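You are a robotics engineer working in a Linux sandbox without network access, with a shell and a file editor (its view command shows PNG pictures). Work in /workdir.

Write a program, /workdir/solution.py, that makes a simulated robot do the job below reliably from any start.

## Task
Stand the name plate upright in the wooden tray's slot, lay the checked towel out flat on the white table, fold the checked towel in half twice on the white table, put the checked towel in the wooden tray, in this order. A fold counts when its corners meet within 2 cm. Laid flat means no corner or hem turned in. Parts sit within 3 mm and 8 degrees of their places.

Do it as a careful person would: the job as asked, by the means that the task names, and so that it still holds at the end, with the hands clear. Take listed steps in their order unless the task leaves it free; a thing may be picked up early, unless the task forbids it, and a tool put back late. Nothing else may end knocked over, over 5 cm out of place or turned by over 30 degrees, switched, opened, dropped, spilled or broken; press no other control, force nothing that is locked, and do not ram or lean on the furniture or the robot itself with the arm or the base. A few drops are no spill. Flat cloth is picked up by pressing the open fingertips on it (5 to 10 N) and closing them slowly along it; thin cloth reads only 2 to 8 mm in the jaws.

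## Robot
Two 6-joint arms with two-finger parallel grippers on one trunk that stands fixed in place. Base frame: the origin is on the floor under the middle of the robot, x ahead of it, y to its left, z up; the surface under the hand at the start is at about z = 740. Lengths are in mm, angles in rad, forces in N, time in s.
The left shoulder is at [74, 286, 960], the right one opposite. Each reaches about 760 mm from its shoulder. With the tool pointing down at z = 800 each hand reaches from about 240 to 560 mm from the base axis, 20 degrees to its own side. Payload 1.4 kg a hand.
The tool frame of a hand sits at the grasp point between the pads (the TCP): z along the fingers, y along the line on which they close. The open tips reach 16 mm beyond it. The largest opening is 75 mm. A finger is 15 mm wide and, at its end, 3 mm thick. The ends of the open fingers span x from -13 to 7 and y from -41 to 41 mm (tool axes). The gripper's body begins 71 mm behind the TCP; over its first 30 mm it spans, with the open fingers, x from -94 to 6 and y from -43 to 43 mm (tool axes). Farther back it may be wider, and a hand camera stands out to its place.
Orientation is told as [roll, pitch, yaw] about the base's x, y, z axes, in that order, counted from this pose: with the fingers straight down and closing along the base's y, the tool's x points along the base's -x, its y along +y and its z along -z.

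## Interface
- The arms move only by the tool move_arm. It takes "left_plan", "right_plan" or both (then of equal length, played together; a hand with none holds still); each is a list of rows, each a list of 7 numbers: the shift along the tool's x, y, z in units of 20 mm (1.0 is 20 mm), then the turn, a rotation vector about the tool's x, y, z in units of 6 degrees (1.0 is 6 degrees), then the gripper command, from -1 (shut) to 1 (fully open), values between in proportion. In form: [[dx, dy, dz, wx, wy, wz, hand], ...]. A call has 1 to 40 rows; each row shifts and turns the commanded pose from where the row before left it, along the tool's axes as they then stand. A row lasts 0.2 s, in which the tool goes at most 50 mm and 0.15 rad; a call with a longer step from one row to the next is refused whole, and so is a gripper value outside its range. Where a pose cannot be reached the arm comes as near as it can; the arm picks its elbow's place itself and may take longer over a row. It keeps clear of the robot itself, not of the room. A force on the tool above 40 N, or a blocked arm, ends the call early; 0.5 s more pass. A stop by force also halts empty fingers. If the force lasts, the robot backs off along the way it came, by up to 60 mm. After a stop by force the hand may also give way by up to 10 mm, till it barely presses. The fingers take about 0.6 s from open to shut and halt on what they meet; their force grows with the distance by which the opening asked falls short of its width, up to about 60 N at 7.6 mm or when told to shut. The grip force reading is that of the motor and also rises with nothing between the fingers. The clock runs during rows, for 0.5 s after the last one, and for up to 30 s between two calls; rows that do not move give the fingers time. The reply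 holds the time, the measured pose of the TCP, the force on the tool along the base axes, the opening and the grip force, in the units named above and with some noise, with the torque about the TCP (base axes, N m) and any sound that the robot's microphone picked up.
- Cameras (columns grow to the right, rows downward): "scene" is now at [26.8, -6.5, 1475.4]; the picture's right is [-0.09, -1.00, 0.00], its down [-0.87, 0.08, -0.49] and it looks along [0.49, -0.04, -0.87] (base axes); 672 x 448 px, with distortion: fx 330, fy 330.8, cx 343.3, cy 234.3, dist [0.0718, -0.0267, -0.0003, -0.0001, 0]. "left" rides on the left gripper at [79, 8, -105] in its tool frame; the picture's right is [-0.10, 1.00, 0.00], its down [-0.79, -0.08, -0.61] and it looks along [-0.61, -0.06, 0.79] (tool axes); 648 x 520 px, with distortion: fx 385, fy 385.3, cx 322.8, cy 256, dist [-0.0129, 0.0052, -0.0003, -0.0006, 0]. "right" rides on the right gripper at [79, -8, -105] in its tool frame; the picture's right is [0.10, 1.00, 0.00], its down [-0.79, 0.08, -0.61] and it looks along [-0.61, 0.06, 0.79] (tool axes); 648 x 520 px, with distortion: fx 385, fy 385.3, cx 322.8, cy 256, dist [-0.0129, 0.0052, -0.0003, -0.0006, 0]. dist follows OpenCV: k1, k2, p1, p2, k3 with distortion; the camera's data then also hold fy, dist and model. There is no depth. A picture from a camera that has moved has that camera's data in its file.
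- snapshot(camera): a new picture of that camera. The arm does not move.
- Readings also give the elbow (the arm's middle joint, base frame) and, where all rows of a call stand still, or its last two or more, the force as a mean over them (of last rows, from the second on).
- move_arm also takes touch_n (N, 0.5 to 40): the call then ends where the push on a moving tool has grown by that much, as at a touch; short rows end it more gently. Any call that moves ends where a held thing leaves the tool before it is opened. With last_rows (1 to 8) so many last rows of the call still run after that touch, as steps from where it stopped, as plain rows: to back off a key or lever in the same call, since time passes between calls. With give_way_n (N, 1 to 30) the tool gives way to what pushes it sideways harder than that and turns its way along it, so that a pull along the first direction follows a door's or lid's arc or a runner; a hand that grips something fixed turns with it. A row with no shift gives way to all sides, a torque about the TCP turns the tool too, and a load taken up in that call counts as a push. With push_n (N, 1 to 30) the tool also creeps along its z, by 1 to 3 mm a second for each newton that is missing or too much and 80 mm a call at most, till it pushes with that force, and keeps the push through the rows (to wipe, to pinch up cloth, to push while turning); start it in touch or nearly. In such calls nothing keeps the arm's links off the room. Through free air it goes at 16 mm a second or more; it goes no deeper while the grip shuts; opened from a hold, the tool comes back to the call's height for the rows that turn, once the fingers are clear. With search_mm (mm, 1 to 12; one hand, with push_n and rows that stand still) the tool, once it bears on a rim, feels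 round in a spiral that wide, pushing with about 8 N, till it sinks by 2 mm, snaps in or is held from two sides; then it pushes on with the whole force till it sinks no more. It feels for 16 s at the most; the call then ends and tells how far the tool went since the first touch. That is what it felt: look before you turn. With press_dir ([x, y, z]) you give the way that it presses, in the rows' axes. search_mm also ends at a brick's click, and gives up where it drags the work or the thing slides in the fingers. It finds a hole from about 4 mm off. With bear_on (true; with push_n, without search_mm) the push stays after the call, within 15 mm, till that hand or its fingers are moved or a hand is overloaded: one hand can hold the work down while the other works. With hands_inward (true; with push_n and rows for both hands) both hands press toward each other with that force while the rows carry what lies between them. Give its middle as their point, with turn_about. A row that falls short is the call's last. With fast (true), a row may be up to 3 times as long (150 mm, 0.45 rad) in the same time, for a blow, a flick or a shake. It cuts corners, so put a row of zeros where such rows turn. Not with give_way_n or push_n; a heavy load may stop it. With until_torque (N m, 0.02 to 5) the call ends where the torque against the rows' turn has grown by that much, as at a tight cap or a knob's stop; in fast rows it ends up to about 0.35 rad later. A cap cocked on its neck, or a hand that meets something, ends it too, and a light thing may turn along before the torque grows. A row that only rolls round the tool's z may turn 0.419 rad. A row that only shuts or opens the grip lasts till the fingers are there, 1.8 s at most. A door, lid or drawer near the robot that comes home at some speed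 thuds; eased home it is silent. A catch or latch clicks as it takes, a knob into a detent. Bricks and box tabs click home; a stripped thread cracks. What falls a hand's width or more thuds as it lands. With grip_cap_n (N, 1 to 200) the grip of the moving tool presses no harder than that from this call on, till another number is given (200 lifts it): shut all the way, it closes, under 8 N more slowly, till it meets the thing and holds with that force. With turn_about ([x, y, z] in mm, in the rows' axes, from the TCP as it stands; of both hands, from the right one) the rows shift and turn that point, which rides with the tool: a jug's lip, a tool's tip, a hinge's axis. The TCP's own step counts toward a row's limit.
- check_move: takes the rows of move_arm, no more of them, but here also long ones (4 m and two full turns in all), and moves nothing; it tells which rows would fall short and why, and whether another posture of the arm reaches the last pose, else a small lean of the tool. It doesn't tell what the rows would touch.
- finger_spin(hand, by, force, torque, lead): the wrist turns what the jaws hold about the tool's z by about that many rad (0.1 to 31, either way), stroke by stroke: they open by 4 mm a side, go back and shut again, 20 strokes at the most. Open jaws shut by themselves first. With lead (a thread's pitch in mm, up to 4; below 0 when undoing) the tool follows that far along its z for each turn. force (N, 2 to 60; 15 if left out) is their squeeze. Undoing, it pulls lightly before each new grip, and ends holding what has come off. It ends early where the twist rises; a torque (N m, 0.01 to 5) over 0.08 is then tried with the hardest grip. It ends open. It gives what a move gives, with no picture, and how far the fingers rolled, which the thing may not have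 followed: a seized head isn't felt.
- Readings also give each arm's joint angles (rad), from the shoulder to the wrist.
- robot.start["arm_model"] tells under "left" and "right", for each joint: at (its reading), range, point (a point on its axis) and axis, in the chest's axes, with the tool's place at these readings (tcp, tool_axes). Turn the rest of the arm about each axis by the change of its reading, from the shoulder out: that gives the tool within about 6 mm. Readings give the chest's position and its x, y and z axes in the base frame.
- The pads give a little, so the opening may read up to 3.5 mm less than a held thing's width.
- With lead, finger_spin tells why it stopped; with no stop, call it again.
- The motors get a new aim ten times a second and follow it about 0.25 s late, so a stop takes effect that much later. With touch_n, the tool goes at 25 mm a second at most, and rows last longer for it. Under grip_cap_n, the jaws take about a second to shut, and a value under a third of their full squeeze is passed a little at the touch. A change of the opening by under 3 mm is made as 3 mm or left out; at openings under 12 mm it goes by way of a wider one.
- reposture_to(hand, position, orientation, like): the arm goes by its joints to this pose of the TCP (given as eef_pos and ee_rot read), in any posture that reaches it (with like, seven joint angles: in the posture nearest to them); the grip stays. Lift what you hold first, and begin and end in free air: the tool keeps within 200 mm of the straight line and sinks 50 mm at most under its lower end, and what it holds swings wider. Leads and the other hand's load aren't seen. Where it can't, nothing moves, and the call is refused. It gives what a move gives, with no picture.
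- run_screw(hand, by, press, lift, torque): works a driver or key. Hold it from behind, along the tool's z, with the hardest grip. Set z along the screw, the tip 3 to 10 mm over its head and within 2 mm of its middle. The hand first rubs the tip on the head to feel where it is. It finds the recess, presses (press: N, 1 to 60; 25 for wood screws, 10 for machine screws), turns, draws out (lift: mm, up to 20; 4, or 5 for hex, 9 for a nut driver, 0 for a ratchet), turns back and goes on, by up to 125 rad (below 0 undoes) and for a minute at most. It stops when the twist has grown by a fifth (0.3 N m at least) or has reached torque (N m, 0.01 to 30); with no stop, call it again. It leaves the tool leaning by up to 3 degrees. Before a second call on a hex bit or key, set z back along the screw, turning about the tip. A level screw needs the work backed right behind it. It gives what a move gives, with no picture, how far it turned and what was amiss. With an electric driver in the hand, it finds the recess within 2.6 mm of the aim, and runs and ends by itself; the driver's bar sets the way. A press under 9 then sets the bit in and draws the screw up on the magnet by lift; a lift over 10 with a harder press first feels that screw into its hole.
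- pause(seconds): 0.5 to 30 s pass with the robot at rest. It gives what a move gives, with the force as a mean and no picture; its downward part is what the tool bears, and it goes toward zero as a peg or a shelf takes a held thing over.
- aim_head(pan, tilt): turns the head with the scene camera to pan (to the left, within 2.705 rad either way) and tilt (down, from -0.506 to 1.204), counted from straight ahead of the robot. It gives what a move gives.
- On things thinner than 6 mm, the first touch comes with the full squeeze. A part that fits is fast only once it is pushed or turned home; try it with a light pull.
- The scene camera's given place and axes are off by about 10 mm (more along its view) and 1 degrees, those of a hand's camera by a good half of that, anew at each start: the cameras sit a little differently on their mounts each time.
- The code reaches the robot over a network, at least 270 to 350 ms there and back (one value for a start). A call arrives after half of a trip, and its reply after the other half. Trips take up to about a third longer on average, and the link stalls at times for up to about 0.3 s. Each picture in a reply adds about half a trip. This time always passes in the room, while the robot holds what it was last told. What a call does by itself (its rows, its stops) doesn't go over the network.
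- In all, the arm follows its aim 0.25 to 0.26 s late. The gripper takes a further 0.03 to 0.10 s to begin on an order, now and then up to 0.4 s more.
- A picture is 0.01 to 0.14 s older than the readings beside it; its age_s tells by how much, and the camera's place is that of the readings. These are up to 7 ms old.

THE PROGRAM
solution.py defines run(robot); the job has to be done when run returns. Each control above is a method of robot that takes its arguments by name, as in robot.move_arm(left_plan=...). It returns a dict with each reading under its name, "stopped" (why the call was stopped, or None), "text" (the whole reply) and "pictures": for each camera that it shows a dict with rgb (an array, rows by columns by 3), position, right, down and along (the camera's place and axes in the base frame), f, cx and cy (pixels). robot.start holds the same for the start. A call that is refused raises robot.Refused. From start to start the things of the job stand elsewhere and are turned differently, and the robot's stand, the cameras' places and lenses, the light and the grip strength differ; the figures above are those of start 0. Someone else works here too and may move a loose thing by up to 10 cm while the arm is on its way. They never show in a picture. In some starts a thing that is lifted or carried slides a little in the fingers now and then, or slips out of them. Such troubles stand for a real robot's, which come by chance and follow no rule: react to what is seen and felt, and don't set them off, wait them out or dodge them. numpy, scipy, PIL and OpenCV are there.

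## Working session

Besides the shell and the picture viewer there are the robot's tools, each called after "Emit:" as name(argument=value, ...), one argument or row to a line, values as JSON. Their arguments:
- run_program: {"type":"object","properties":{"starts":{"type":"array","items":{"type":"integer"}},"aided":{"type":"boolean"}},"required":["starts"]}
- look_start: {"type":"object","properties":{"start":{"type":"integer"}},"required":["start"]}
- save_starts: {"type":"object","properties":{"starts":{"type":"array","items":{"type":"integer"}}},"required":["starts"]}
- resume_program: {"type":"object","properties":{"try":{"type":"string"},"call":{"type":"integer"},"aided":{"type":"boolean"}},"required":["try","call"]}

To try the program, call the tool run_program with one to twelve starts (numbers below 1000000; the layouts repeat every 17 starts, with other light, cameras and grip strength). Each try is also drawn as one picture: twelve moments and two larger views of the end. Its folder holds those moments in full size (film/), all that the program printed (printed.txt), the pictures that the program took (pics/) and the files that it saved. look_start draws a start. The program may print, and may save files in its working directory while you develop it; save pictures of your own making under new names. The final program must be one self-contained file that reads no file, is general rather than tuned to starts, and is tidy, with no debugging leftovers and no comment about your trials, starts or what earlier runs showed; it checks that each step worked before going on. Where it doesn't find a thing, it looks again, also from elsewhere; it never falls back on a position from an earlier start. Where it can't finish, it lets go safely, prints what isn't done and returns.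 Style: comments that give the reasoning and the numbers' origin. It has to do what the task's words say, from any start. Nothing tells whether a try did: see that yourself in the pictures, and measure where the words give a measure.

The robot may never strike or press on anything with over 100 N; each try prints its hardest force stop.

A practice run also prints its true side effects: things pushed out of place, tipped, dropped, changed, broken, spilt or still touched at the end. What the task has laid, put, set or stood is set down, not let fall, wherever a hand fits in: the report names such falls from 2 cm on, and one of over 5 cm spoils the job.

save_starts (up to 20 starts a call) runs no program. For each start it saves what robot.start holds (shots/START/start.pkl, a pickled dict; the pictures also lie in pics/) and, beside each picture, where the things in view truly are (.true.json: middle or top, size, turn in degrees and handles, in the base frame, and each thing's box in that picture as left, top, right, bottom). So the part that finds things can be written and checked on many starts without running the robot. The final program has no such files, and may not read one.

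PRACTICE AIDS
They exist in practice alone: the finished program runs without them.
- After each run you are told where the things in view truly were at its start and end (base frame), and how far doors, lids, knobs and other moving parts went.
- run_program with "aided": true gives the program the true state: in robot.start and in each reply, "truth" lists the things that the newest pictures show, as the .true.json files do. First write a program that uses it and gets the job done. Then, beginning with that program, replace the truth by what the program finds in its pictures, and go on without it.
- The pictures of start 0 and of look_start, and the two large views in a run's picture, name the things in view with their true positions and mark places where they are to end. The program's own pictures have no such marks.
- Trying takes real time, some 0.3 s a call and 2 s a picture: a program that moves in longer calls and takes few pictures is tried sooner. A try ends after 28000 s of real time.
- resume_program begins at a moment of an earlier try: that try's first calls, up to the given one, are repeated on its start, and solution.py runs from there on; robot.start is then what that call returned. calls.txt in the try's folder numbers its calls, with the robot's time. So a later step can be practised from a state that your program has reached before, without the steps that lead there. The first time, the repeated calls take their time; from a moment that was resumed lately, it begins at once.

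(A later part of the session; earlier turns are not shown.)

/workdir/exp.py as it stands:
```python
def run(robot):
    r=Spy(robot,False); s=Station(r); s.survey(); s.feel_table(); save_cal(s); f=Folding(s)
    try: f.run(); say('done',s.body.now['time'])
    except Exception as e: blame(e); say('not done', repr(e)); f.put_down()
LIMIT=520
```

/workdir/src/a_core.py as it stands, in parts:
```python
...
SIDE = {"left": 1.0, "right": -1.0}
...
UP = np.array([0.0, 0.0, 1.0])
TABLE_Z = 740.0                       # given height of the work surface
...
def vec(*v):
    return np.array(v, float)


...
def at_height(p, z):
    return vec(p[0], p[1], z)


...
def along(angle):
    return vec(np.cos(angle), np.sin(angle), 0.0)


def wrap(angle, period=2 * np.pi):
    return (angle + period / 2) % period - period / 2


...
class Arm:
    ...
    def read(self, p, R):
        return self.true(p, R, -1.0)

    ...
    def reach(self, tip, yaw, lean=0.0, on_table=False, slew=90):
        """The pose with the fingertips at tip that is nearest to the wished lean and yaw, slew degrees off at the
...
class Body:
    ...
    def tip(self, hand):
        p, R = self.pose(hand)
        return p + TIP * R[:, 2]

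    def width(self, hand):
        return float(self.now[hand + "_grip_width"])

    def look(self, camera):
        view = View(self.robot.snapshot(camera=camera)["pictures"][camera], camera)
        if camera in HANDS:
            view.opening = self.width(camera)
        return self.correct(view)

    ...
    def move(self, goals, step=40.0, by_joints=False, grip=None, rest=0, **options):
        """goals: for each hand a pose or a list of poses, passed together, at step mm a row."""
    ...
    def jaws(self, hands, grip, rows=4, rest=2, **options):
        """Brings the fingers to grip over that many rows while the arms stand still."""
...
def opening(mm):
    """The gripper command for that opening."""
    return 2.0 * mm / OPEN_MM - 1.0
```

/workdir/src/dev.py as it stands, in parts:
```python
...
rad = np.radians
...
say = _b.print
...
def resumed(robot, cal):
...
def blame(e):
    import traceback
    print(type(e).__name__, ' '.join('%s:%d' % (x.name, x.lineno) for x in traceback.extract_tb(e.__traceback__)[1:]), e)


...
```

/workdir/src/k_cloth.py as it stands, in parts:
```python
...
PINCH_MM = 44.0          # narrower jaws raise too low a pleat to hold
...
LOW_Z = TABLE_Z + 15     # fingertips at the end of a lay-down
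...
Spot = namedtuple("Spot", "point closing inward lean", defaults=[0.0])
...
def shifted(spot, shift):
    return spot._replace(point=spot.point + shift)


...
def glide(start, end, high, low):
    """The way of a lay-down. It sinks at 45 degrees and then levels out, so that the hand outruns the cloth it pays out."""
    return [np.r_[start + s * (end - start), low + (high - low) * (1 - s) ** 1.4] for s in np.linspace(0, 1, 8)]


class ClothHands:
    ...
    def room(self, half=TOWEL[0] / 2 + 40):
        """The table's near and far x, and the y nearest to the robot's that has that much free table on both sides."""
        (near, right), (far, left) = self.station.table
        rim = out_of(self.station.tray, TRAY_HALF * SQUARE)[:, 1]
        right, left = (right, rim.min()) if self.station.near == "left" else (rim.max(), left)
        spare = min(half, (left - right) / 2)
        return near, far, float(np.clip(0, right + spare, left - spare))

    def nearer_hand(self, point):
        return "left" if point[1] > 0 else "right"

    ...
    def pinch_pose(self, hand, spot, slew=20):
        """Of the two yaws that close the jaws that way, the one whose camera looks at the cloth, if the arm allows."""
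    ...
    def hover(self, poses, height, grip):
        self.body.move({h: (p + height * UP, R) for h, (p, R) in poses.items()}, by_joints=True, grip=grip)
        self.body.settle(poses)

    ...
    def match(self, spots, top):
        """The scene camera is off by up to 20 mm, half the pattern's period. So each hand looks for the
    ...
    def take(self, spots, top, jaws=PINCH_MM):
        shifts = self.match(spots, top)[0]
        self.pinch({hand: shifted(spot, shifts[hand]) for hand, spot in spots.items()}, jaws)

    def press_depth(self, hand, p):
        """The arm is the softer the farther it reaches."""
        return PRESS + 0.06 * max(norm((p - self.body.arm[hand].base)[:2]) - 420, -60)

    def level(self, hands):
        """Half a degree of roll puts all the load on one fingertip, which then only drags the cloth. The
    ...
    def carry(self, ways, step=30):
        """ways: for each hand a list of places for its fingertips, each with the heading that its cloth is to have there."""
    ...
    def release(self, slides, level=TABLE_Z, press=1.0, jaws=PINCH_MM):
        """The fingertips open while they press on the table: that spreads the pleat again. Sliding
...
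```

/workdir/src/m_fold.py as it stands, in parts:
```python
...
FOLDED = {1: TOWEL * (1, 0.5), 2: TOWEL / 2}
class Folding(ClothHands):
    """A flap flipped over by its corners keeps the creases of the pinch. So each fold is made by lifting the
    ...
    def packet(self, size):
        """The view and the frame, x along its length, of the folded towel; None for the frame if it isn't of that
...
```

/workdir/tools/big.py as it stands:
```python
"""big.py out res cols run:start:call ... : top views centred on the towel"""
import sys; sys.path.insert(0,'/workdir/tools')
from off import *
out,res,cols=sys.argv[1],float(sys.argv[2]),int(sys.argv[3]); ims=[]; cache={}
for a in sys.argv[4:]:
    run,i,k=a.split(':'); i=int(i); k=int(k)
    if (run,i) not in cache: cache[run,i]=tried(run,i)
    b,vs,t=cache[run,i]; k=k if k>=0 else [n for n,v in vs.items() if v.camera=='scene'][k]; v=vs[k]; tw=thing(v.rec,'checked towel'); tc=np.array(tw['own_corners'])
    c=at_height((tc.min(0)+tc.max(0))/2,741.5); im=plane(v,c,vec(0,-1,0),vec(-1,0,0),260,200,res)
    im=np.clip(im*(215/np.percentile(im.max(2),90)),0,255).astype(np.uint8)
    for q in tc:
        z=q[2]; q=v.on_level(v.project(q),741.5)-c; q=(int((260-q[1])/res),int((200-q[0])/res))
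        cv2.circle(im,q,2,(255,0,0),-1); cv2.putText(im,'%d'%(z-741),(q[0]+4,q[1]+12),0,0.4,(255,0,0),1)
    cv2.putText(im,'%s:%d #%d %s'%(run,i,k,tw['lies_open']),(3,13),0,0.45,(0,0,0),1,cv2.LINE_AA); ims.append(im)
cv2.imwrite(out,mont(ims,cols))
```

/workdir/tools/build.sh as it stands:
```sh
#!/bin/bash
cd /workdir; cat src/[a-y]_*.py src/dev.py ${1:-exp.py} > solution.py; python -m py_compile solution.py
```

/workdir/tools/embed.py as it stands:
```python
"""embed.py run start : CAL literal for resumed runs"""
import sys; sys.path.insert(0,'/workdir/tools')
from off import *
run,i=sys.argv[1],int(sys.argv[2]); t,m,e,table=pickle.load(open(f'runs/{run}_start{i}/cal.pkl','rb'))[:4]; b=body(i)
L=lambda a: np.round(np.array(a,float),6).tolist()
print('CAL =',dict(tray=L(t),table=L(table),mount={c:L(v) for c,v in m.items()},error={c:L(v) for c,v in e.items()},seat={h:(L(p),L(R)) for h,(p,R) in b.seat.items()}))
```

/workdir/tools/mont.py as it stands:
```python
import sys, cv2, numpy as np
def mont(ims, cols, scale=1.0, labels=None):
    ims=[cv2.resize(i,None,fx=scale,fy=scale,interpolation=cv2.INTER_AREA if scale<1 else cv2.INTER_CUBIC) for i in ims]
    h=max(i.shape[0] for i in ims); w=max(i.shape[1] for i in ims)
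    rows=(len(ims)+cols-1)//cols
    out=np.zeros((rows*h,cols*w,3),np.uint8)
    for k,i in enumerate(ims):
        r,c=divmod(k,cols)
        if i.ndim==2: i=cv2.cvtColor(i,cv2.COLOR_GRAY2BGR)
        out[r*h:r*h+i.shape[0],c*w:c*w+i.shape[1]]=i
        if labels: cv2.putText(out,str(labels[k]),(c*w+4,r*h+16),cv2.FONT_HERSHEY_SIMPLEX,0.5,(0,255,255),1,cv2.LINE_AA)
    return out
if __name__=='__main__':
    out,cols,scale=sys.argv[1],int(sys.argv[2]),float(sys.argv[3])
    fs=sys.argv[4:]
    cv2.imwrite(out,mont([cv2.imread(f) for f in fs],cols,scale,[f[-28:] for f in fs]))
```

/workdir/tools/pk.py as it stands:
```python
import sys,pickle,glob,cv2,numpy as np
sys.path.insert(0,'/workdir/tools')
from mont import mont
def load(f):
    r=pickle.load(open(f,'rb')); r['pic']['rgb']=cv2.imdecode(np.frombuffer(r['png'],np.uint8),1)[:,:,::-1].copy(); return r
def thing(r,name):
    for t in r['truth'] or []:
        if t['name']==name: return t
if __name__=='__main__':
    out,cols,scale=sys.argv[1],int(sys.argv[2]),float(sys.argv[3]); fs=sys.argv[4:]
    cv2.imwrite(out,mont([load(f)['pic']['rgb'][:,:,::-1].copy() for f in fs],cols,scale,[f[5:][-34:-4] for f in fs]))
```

View /workdir/tmp/a.png

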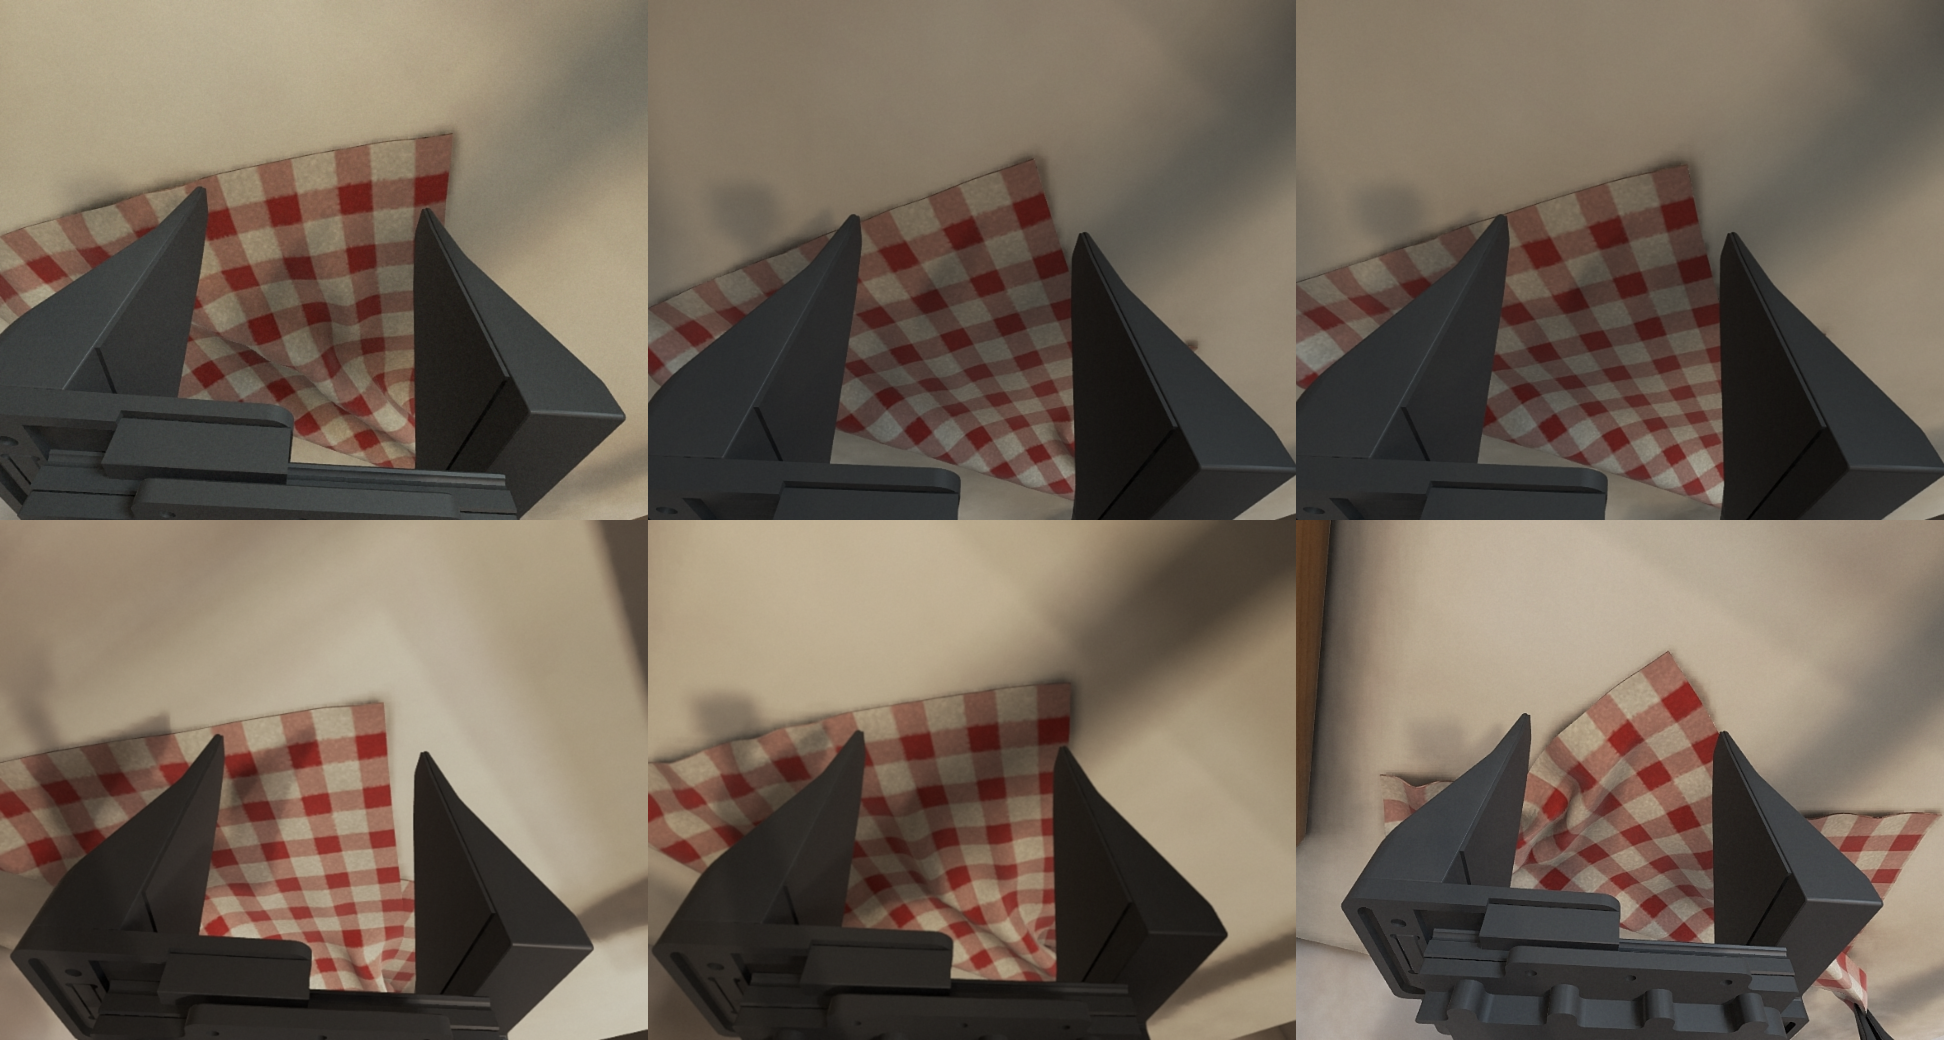

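```bash
cd /workdir; python tools/big.py tmp/a.png 1.3 4 057:5:152 057:5:169 057:13:155 057:13:173 057:8:148 057:8:162 057:9:135 057:9:152 && echo ok; grep -A14 "#152 t338" runs/057_start5/log.txt; grep -A12 "#155 t348" runs/057_start13/log.txt;  grep -A12 "#148 t340" runs/057_start8/log.txt; grep -A12 "#135 t304" runs/057_start9/log.txt; sed -n 155,170p runs/057_start5/calls.txt | cut -c1-220
```

```text
ok
#152 t338 FOLD [426.   4.] 90.0 [434. 158.] 44 true -217,-72,1 -216,-69,0 217,-63,0 212,-69,2 gaps [3, 8, 430, 434, 435, 429]
   offset [-4. -2.] 0.98 240
   offset [-2. -2.] 0.97 70
   level l -0.31
   level l -0.18
   level l 0.00
#162 l 424,2 y0 w8.6 c0 d202 r0.3 M0.00 z3 F8
#169 t382 FOLD [461.  -5.] 150.0 [229. 215.] 7 true -89,34,0 53,-8,0 -49,-31,0 -88,-29,0 gaps [149, 39, 64, 105, 77, 143]
#170 t382 open 0.24(0,0,0,0) [7, 7, 3] 0.62 1.41 0.60 2.00 faults 193 slack 9
   offset [ -4. -16.] 0.82 70
   offset [-4. -2.] 0.97 70
   offset [ -6. -10.] 0.85 70
   level l -0.04
#180 l 548,0 y-34 w2.7 c3 d18 r0.3 M-0.05 z5 F6
#182 t412 open 0.22(0,33,67,54) [4, 3, 2] 0.56 1.70 0.76 0.60 faults 210 slack 5
#155 t348 FOLD [433.  99.] -91.0 [438. 156.] 44 true 213,75,0 204,79,5 -223,73,1 -218,69,0 gaps [11, 6, 432, 428, 437, 423]
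   offset [-8.  4.] 0.97 240
   offset [-6.  8.] 0.98 70
   level l -0.17
   level l -0.11
   level l 0.17
#166 l 427,106 y0 w8.5 c1 d206 r0.2 M0.13 z2 F8
#173 t397 FOLD [476.  -6.] 247.0 [234. 201.] 10 true -60,-24,5 54,53,0 110,80,0 -65,40,0 gaps [139, 180, 65, 62, 201, 121]
#174 t397 open 0.28(5,0,0,0) [10, 9] 1.73 1.41 1.73 0.55 faults 235 slack 5
OutOfReach open_up:1699 
  fetch [-67.6  40. ]
#179 t414 open 0.28(7,0,0,0) [13, 9] 0.74 1.41 0.60 1.97 faults 167 slack 24
  corner
#148 t340 FOLD [430.   1.] 88.0 [434. 156.] 44 true -223,-64,3 -221,-63,1 212,-63,0 213,-67,2 gaps [3, 4, 437, 434, 436, 435]
   offset [-6. -2.] 0.98 240
   offset [-4.  0.] 0.98 70
   level l -0.20
   level l -0.06
#157 l 425,1 y-1 w1.9 c2 d203 r-0.1 M-0.06 z3 F9
Lost fold_across:1873 take_layers:1868 
#162 t380 FOLD [438.  17.] -89.0 [386. 169.] 16 true 198,56,3 198,55,1 -186,57,0 -187,62,2 gaps [2, 5, 386, 385, 385, 386]
#163 t380 open 0.45(3,1,0,2) [16, 12, 7] 0.12 1.41 1.73 2.00 faults 202 slack -3
  corner
   level l -0.19
   level l -0.11
   level l -0.03
#135 t304 FOLD [417.  -2.] -91.0 [442. 157.] 41 true 215,53,0 207,72,1 -221,73,1 -216,67,0 gaps [20, 7, 432, 429, 438, 424]
   offset [2. 4.] 0.98 240
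   offset [2. 2.] 0.98 70
   level r 0.16
   level r -0.14
#145 r 419,0 y-1 w3.2 c1 d195 r-0.0 M-0.06 z3 F8
#152 t347 FOLD [452.  -4.] -3.0 [225. 163.] 13 true 112,60,0 92,73,5 79,92,2 105,68,0 gaps [24, 35, 10, 23, 46, 14]
   offset [0. 8.] 0.91 240
   offset [-2. 10.] 0.93 70
   level r 0.19
   level r 0.20
   level r -0.20
#163 r 339,11 y87 w2.4 c2 d189 r-2.5 M-0.11 z3 F10
155 345.5 s move_arm
156 345.8 s snapshot
157 347.7 s move_arm
158 350.2 s move_arm
159 351.4 s move_arm
160 352.7 s move_arm
161 356.9 s move_arm
162 358.4 s move_arm
163 367.3 s move_arm
164 371.6 s move_arm
165 373.0 s move_arm
166 375.9 s move_arm
167 377.8 s move_arm
168 382.0 s move_arm
169 382.3 s snapshot
170 383.3 s snapshot
```

View /workdir/tmp/a.png

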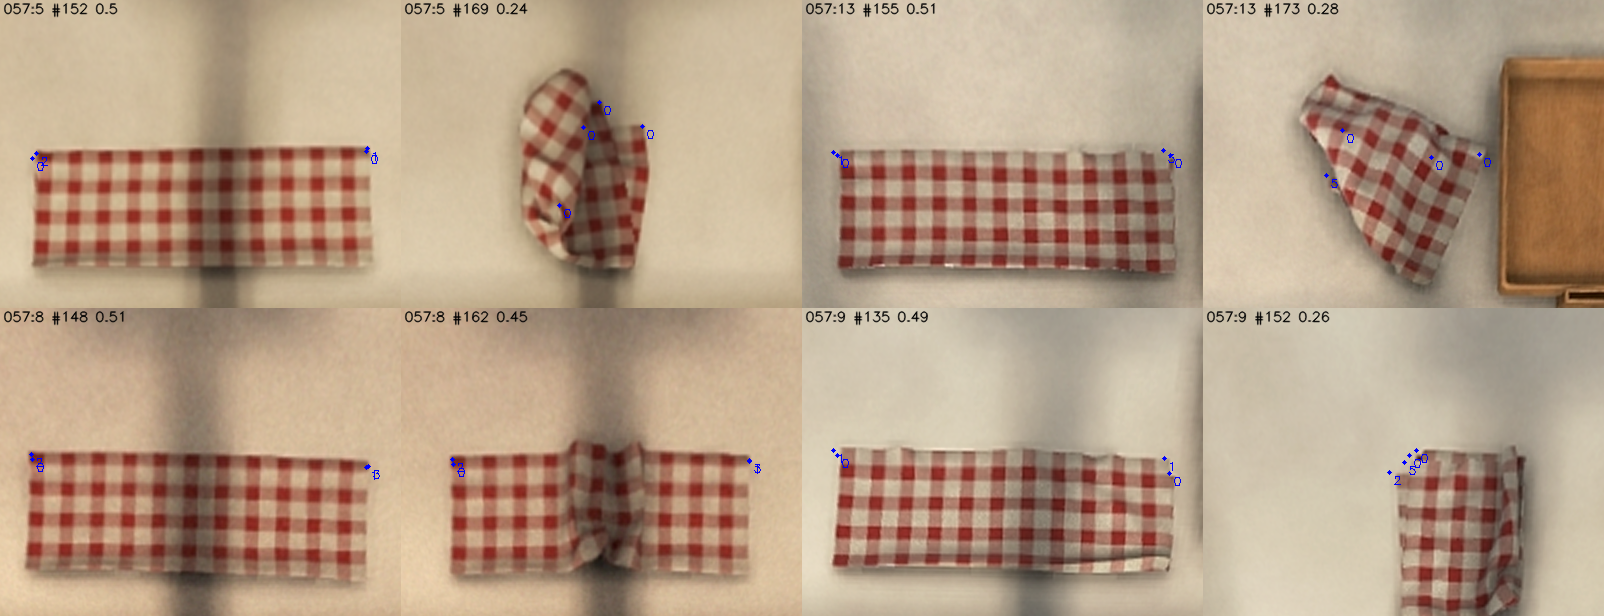

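```bash
cd /workdir; python tools/embed.py 057 5 > tmp/cal57_5.py; cat tmp/cal57_5.py | cut -c1-200; cat tmp/e.py; cat tools/big.py; grep -h " w[0-9]" runs/055*/log.txt runs/056*/log.txt | cut -c1-120
```

```text
CAL = {'tray': [470.95383, -420.139717, 5.9e-05], 'table': [[184.0, -592.0], [774.0, 478.0]], 'mount': {'scene': [-5.174112, 1.276104, -7.936334, 0.012147, 0.008887, 0.004586], 'left': [5.608321, 1.22
def run(robot):
    r,s=resumed(robot,CAL); f=Folding(s); b=s.body
    try:
        top,frame=f.packet(FOLDED[1]); f.fold_across(top,frame)
        top,frame=f.packet(FOLDED[2])
        if frame is None: return
        f.stow(top,frame)
    except Exception as e: blame(e); say(repr(e))
"""big.py out res cols run:start:call ... : top views centred on the towel"""
import sys; sys.path.insert(0,'/workdir/tools')
from off import *
out,res,cols=sys.argv[1],float(sys.argv[2]),int(sys.argv[3]); ims=[]; cache={}
for a in sys.argv[4:]:
    run,i,k=a.split(':'); i=int(i); k=int(k)
    if (run,i) not in cache: cache[run,i]=tried(run,i)
    b,vs,t=cache[run,i]; k=k if k>=0 else [n for n,v in vs.items() if v.camera=='scene'][k]; v=vs[k]; tw=thing(v.rec,'checked towel'); tc=np.array(tw['own_corners'])
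    c=at_height((tc.min(0)+tc.max(0))/2,741.5); im=plane(v,c,vec(0,-1,0),vec(-1,0,0),260,200,res)
    im=np.clip(im*(215/np.percentile(im.max(2),90)),0,255).astype(np.uint8)
    for q in tc:
        z=q[2]; q=v.on_level(v.project(q),741.5)-c; q=(int((260-q[1])/res),int((200-q[0])/res))
        cv2.circle(im,q,2,(255,0,0),-1); cv2.putText(im,'%d'%(z-741),(q[0]+4,q[1]+12),0,0.4,(255,0,0),1)
    cv2.putText(im,'%s:%d #%d %s'%(run,i,k,tw['lies_open']),(3,13),0,0.45,(0,0,0),1,cv2.LINE_AA); ims.append(im)
cv2.imwrite(out,mont(ims,cols))
#12 l 426,103 y0 w3.2 c1 d187 r0.4 M-0.08 z2 F8
#31 r 343,15 y90 w3.8 c1 d154 r-3.0 M-0.23 z2 F10
```

```bash
cd /workdir; cat > tmp/e.py <<'E'
JAWS=60
def run(robot):
    r,s=resumed(robot,CAL); f=Folding(s); b=s.body
    try:
        top,frame=f.packet(FOLDED[1])
        hand, ahead = f.nearer_hand(frame), wrap(frame[2] + np.pi / 2, np.pi)
        spot=Spot(frame[:2], frame[2], ahead)
        spot=shifted(spot,f.match({hand:spot},top)[0][hand])
        p,R=pose=f.pinch_pose(hand,spot,30)
        f.hover({hand:pose},22,opening(JAWS))
        d=f.press_depth(hand,p)+0.4*(JAWS-PINCH_MM)
        b.move({hand:[(p+12*UP,R),(p-d*UP,R)]},step=9,rest=1); f.level([hand]); b.look(hand)
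        for w in (48,36,24,14,0):
            b.jaws([hand],opening(w),rows=2,rest=0); b.look(hand); say(w,b.width(hand),b.now[hand+'_grip_force'],b.tip(hand))
        b.jaws([hand],-1,rows=1)
        for z in (16,60,130):
            b.move({hand:(p+z*UP,R)},step=14); b.look(hand); say(z,b.width(hand))
        b.look('scene')
    except Exception as e: blame(e); say(repr(e))
E
cat tmp/cal57_5.py tmp/e.py > exp.py; tools/build.sh
```

```text
(no output)
```

Emit:
resume_program(
  try="057_start5",
  call=152,
  aided=true,
)

```text
start 5: the program ran to its end; ended at 381 s after 31 calls; force stops 0; side effects: linen towel is still touched; picture: runs/058_start5/film.png
truly, at the start (base frame, mm): name plate middle [238.0, -357.0, 768.0], turned -58.0 degrees; checked towel middle [447.0, 238.0, 759.0], its own corners [[408.0, 245.0, 741.0], [339.0, 164.0, 770.0], [445.0, 144.0, 741.0], [608.0, 287.0, 741.0]], 30% lying open; white table top [480.0, -55.0, 740.0], turned -90.0 degrees; linen tray top [470.0, -420.0, 746.0], turned -90.0 degrees; wooden tray middle [461.0, -420.0, 755.0], turned -90.0 degrees
truly, at the end (base frame, mm): name plate middle [238.0, -357.0, 768.0], turned -58.0 degrees; checked towel middle [429.0, 7.0, 775.0], its own corners [[514.0, -103.0, 741.0], [490.0, -164.0, 742.0], [481.0, 181.0, 741.0], [503.0, 132.0, 741.0]], 35% lying open; white table top [480.0, -55.0, 740.0], turned -90.0 degrees; linen tray top [470.0, -420.0, 746.0], turned -90.0 degrees; wooden tray middle [461.0, -420.0, 755.0], turned -90.0 degrees
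48 46.8 1.5 [423.8  -1.3 742.7]
36 35.5 0.8 [424.   -1.3 742.8]
24 24.2 1.7 [424.1  -1.7 742.7]
14 13.7 0.8 [423.9  -2.9 745.2]
0 8.2 15.6 [424.9  -3.7 745.8]
16 8.2
60 8.2
130 8.2
```

```bash
cd /workdir; ls runs/058_start5/*.pkl; python tools/pk.py tmp/a.png 4 0.75 $(ls runs/058_start5/s*.pkl | tail -11) && echo ok
```

```text
runs/058_start5/cal.pkl
runs/058_start5/s002_scene.pkl
runs/058_start5/s004_left.pkl
runs/058_start5/s007_left.pkl
runs/058_start5/s013_left.pkl
runs/058_start5/s015_left.pkl
runs/058_start5/s017_left.pkl
runs/058_start5/s019_left.pkl
runs/058_start5/s021_left.pkl
runs/058_start5/s023_left.pkl
runs/058_start5/s026_left.pkl
runs/058_start5/s028_left.pkl
runs/058_start5/s030_left.pkl
runs/058_start5/s031_scene.pkl
ok
```

View /workdir/tmp/a.png

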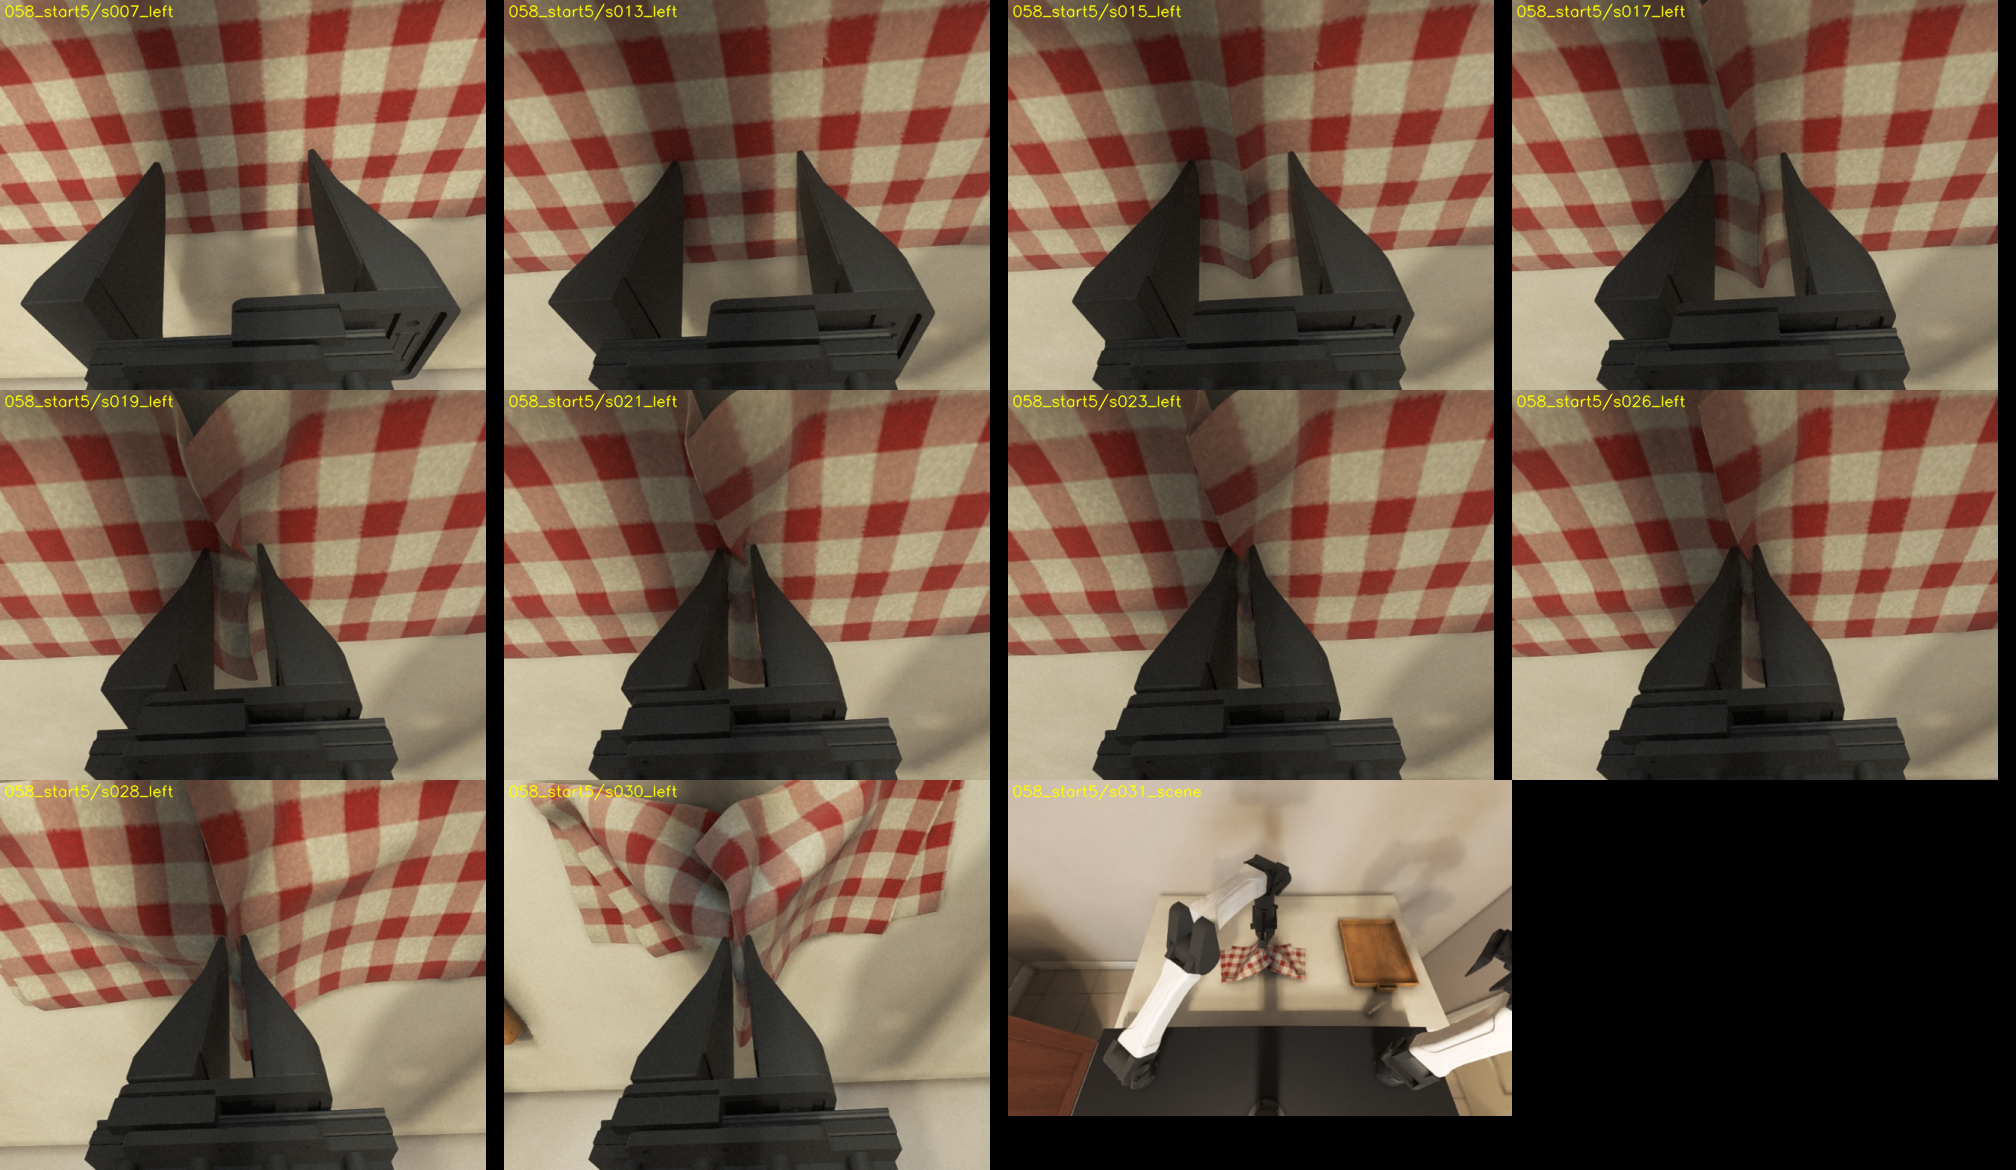

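```bash
cd /workdir; grep -h FOLD runs/052*/log.txt runs/056*/log.txt runs/055*/log.txt| cut -c1-170; ls runs | grep -E "^0(18|19|20|21|55)"; cat runs/055*/printed.txt | cut -c1-150 | head -30; grep -h "own_corners\|corners" runs/020*/printed.txt runs/021*/printed.txt runs/019*/printed.txt runs/018*/printed.txt | cut -c1-220 | head -30
```

```text
#155 t337 FOLD [401.  -6.] -97.0 [440. 158.] 38 true 216,48,0 210,67,3 -222,70,1 -217,66,0 gaps [19, 7, 433, 432, 439, 427]
#172 t379 FOLD [447. -34.] 176.0 [220. 190.] 12 true -70,25,0 -86,-76,2 -77,-93,3 -13,-63,0 gaps [103, 71, 106, 19, 119, 74]
#184 t434 FOLD [424.  98.] -89.0 [439. 159.] 44 true 204,79,0 184,83,2 -231,75,2 -228,71,0 gaps [20, 5, 433, 416, 436, 413]
#201 t476 FOLD [422.  15.] 64.0 [248. 205.] 5 true -9,27,0 -29,-74,0 -20,-105,0 100,-66,0 gaps [103, 127, 144, 32, 133, 130]
#2 t436 FOLD [424.  98.] -89.0 [438. 159.] 44 true 204,79,0 184,83,2 -231,75,2 -228,71,0 gaps [20, 5, 433, 416, 436, 413]
#20 t482 FOLD [451.   3.] 181.0 [230. 162.] 23 true -106,55,0 -58,31,0 -117,62,0 -116,48,0 gaps [53, 14, 12, 66, 13, 60]
#38 t536 FOLD [ 457. -279.] -2.0 [0. 0.] None true 123,-43,6 86,-5,6 124,-73,6 125,-48,8 gaps [53, 25, 5, 77, 30, 58]
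#2 t436 FOLD [424.  98.] -89.0 [438. 159.] 44 true 204,79,0 184,83,2 -231,75,2 -228,71,0 gaps [20, 5, 433, 416, 436, 413]
018_start0
019_start0
020_start0
021_start0
055_start4
l -150 0 mm 44 press 30 rows 5 F 16 w 7.5 2.0
l -55 0 mm 60 press 16 rows 6 F 9 w 9.0 8.7
r 55 0 mm 75 press 16 rows 7 F 5 w 3.5 3.5
r 150 0 mm 60 press 30 rows 6 F 10 w 3.2 3.2
l -110 45 mm 75 press 30 rows 7 F 13 w 4.6 4.3
l -110 -45 mm 44 press 16 rows 2 F 11 w 4.9 4.6
l 0 45 mm 44 press 16 rows 14 F 6 w 3.5 3.5
l 0 -45 mm 60 press 24 rows 12 F 14 w 3.5 3.5
r 110 45 mm 75 press 24 rows 3 F 10 w 6.4 6.1
r 110 -45 mm 60 press 24 rows 6 F 12 w 8.7 8.4
```

```bash
cd /workdir; cat > tmp/e.py <<'E'
JAWS=67; OFF=8.8; AHEAD=0
def run(robot):
    r,s=resumed(robot,CAL); f=Folding(s); b=s.body
    try:
        top,frame=f.packet(FOLDED[1])
        hand, ahead = f.nearer_hand(frame), wrap(frame[2] + np.pi / 2, np.pi)
        point=frame[:2]+(SIDE[hand]*OFF*along(ahead+np.pi/2)+AHEAD*along(ahead))[:2]
        f.take({hand:Spot(point, frame[2], ahead)},top,JAWS); b.look(hand)
        near, _, y = f.room(FOLDED[2][1] / 2 + 70)
        end, height = vec(max(near + 70, 345), y), TABLE_Z + FOLDED[2][0]
        above, way = at_height(point, height + 30), glide(end + (FOLDED[2][0] + 55, 0), end, height + 10, LOW_Z)
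        f.carry({hand:[(at_height(point,TABLE_Z+110),ahead)]},step=20); b.look(hand)
        f.carry({hand:[(above,ahead)]+[(tip, -SIDE[hand] * np.pi / 2) for tip in [above, way[0] + 15 * UP]]},step=20); b.look(hand); b.look('scene')
        f.carry({hand: [(tip, -SIDE[hand] * np.pi / 2) for tip in way]}, step=20); b.look(hand)
        f.release({hand: vec(-JAWS / 2, 0, 0)}, jaws=JAWS); b.look(hand)
        f.packet(FOLDED[2])
    except Exception as e: blame(e); say(repr(e))
    say(open('log.txt').read())
E
cat tmp/cal57_5.py tmp/e.py > exp.py; tools/build.sh
```

```text
(no output)
```

Emit:
resume_program(
  try="057_start5",
  call=152,
  aided=true,
)

```text
start 5: the program ran to its end; ended at 391 s after 28 calls; force stops 0; side effects: none; picture: runs/059_start5/film.png
truly, at the start (base frame, mm): name plate middle [238.0, -357.0, 768.0], turned -58.0 degrees; checked towel middle [447.0, 238.0, 759.0], its own corners [[408.0, 245.0, 741.0], [339.0, 164.0, 770.0], [445.0, 144.0, 741.0], [608.0, 287.0, 741.0]], 30% lying open; white table top [480.0, -55.0, 740.0], turned -90.0 degrees; linen tray top [470.0, -420.0, 746.0], turned -90.0 degrees; wooden tray middle [461.0, -420.0, 755.0], turned -90.0 degrees
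truly, at the end (base frame, mm): name plate middle [238.0, -357.0, 768.0], turned -58.0 degrees; checked towel middle [457.0, 23.0, 753.0], its own corners [[541.0, -3.0, 741.0], [509.0, -48.0, 741.0], [601.0, 90.0, 741.0], [536.0, -27.0, 752.0]], 26% lying open; white table top [480.0, -55.0, 740.0], turned -90.0 degrees; linen tray top [470.0, -420.0, 746.0], turned -90.0 degrees; wooden tray middle [461.0, -420.0, 755.0], turned -90.0 degrees
#2 t340 FOLD [426.   4.] 90.0 [434. 158.] 44 true -217,-72,1 -216,-69,0 217,-63,0 212,-69,2 gaps [3, 8, 430, 434, 435, 429]
   offset [-4. -2.] 0.98 240
   offset [-2. -2.] 0.98 70
  settle l 9 0.8
   level l -0.30
   level l -0.15
   level l 0.16
#14 l 424,10 y0 w8.6 c3 d198 r0.5 M0.16 z2 F10
#28 t390 FOLD [467.  38.] 13.0 [259. 187.] 19 true 63,-56,0 21,-92,0 142,20,0 52,-78,11 gaps [55, 134, 26, 165, 110, 35]
```

```bash
cd /workdir; d=$(ls -d runs/* | tail -1); python tools/pk.py tmp/a.png 4 0.7 $(ls $d/s*.pkl | tail -8) && echo ok
```

```text
ok
```

View /workdir/tmp/a.png

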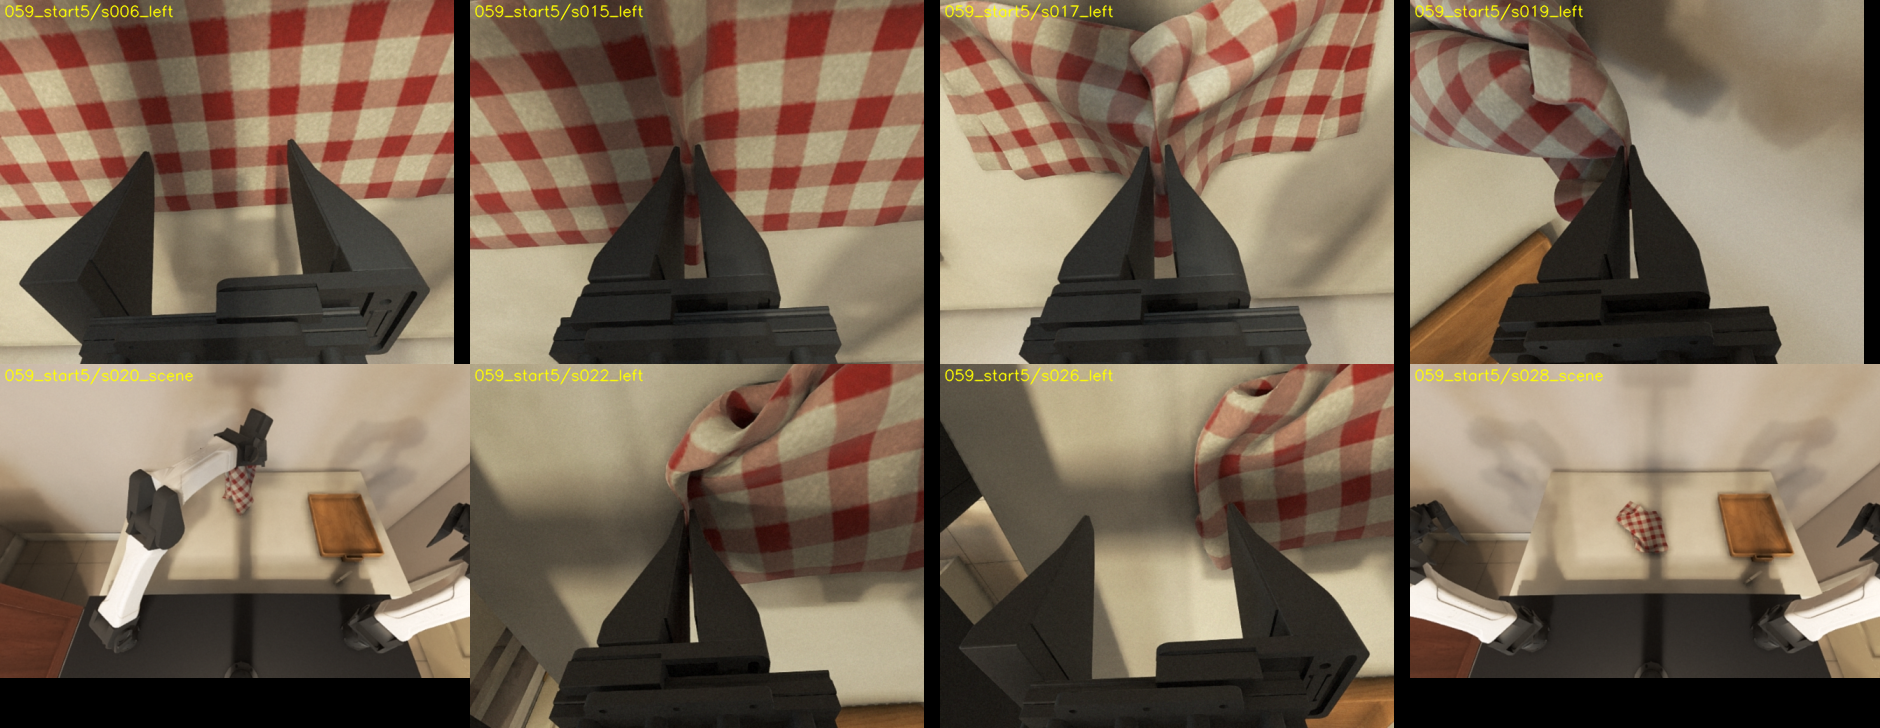

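```bash
cd /workdir; cat > tmp/e.py <<'E'
JAWS=67; OFF=8.8; AHEAD=0
def run(robot):
    r,s=resumed(robot,CAL); f=Folding(s); b=s.body
    try:
        top,frame=f.packet(FOLDED[1])
        hand, ahead = f.nearer_hand(frame), wrap(frame[2] + np.pi / 2, np.pi)
        point=frame[:2]+(SIDE[hand]*OFF*along(ahead+np.pi/2)+AHEAD*along(ahead))[:2]+(-2,-2)
        spot=Spot(point, frame[2], ahead)
        p,R=pose=f.pinch_pose(hand,spot,30)
        f.hover({hand:pose},40,opening(JAWS))
        eye=b.arm['right'].reach(vec(575,-70,765),rad(130),rad(20)); say(eye)
        f.hover({'right':eye},80,1.0); f.hover({'right':eye},0,1.0)
        d=f.press_depth(hand,p)+0.4*(JAWS-PINCH_MM)
        b.move({hand:[(p+12*UP,R),(p-d*UP,R)]},step=9,rest=1); f.level([hand]); b.look('right')
        for w in (45,30,18,10,0):
            b.jaws([hand],opening(w),rows=2,rest=0); b.look('right'); say(w,b.width(hand),b.now[hand+'_grip_force'],b.tip(hand))
        b.jaws([hand],-1,rows=1)
        for z in (16,50,100):
            b.move({hand:(p+z*UP,R)},step=14); b.look('right'); say(z,b.width(hand),b.now[hand+'_grip_force'])
    except Exception as e: blame(e); say(repr(e))
E
cat tmp/cal57_5.py tmp/e.py > exp.py; tools/build.sh
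```

```text
(no output)
```

Emit:
resume_program(
  try="057_start5",
  call=152,
  aided=true,
)

```text
start 5: the program ran to its end; ended at 381 s after 27 calls; force stops 0; side effects: linen towel is still touched; picture: runs/060_start5/film.png
truly, at the start (base frame, mm): name plate middle [238.0, -357.0, 768.0], turned -58.0 degrees; checked towel middle [447.0, 238.0, 759.0], its own corners [[408.0, 245.0, 741.0], [339.0, 164.0, 770.0], [445.0, 144.0, 741.0], [608.0, 287.0, 741.0]], 30% lying open; white table top [480.0, -55.0, 740.0], turned -90.0 degrees; linen tray top [470.0, -420.0, 746.0], turned -90.0 degrees; wooden tray middle [461.0, -420.0, 755.0], turned -90.0 degrees
truly, at the end (base frame, mm): name plate middle [238.0, -357.0, 768.0], turned -58.0 degrees; checked towel middle [421.0, 5.0, 747.0], its own corners [[504.0, -184.0, 741.0], [497.0, -191.0, 742.0], [489.0, 201.0, 741.0], [495.0, 196.0, 743.0]], 45% lying open; white table top [480.0, -55.0, 740.0], turned -90.0 degrees; wooden tray middle [461.0, -420.0, 755.0], turned -90.0 degrees
(array([574.5, -74.7, 780.3]), array([[ 0.5, -0.9,  0. ],
       [-0.8, -0.5,  0.3],
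       [-0.2, -0.2, -1. ]]))
45 44.1 1.1 [428.8   8.1 742.6]
30 30.4 0.5 [429.1   8.1 742.5]
18 17.6 0.0 [429.5   8.3 742.5]
10 12.1 18.3 [429.7   8.2 742.6]
0 8.6 51.7 [429.7   8.3 742.5]
16 8.6 49.4
50 8.6 48.7
100 8.6 49.8
```

```bash
cd /workdir; d=$(ls -d runs/* | tail -1); python tools/pk.py tmp/a.png 3 0.95 $(ls $d/s*.pkl | tail -9) && echo ok
```

```text
ok
```

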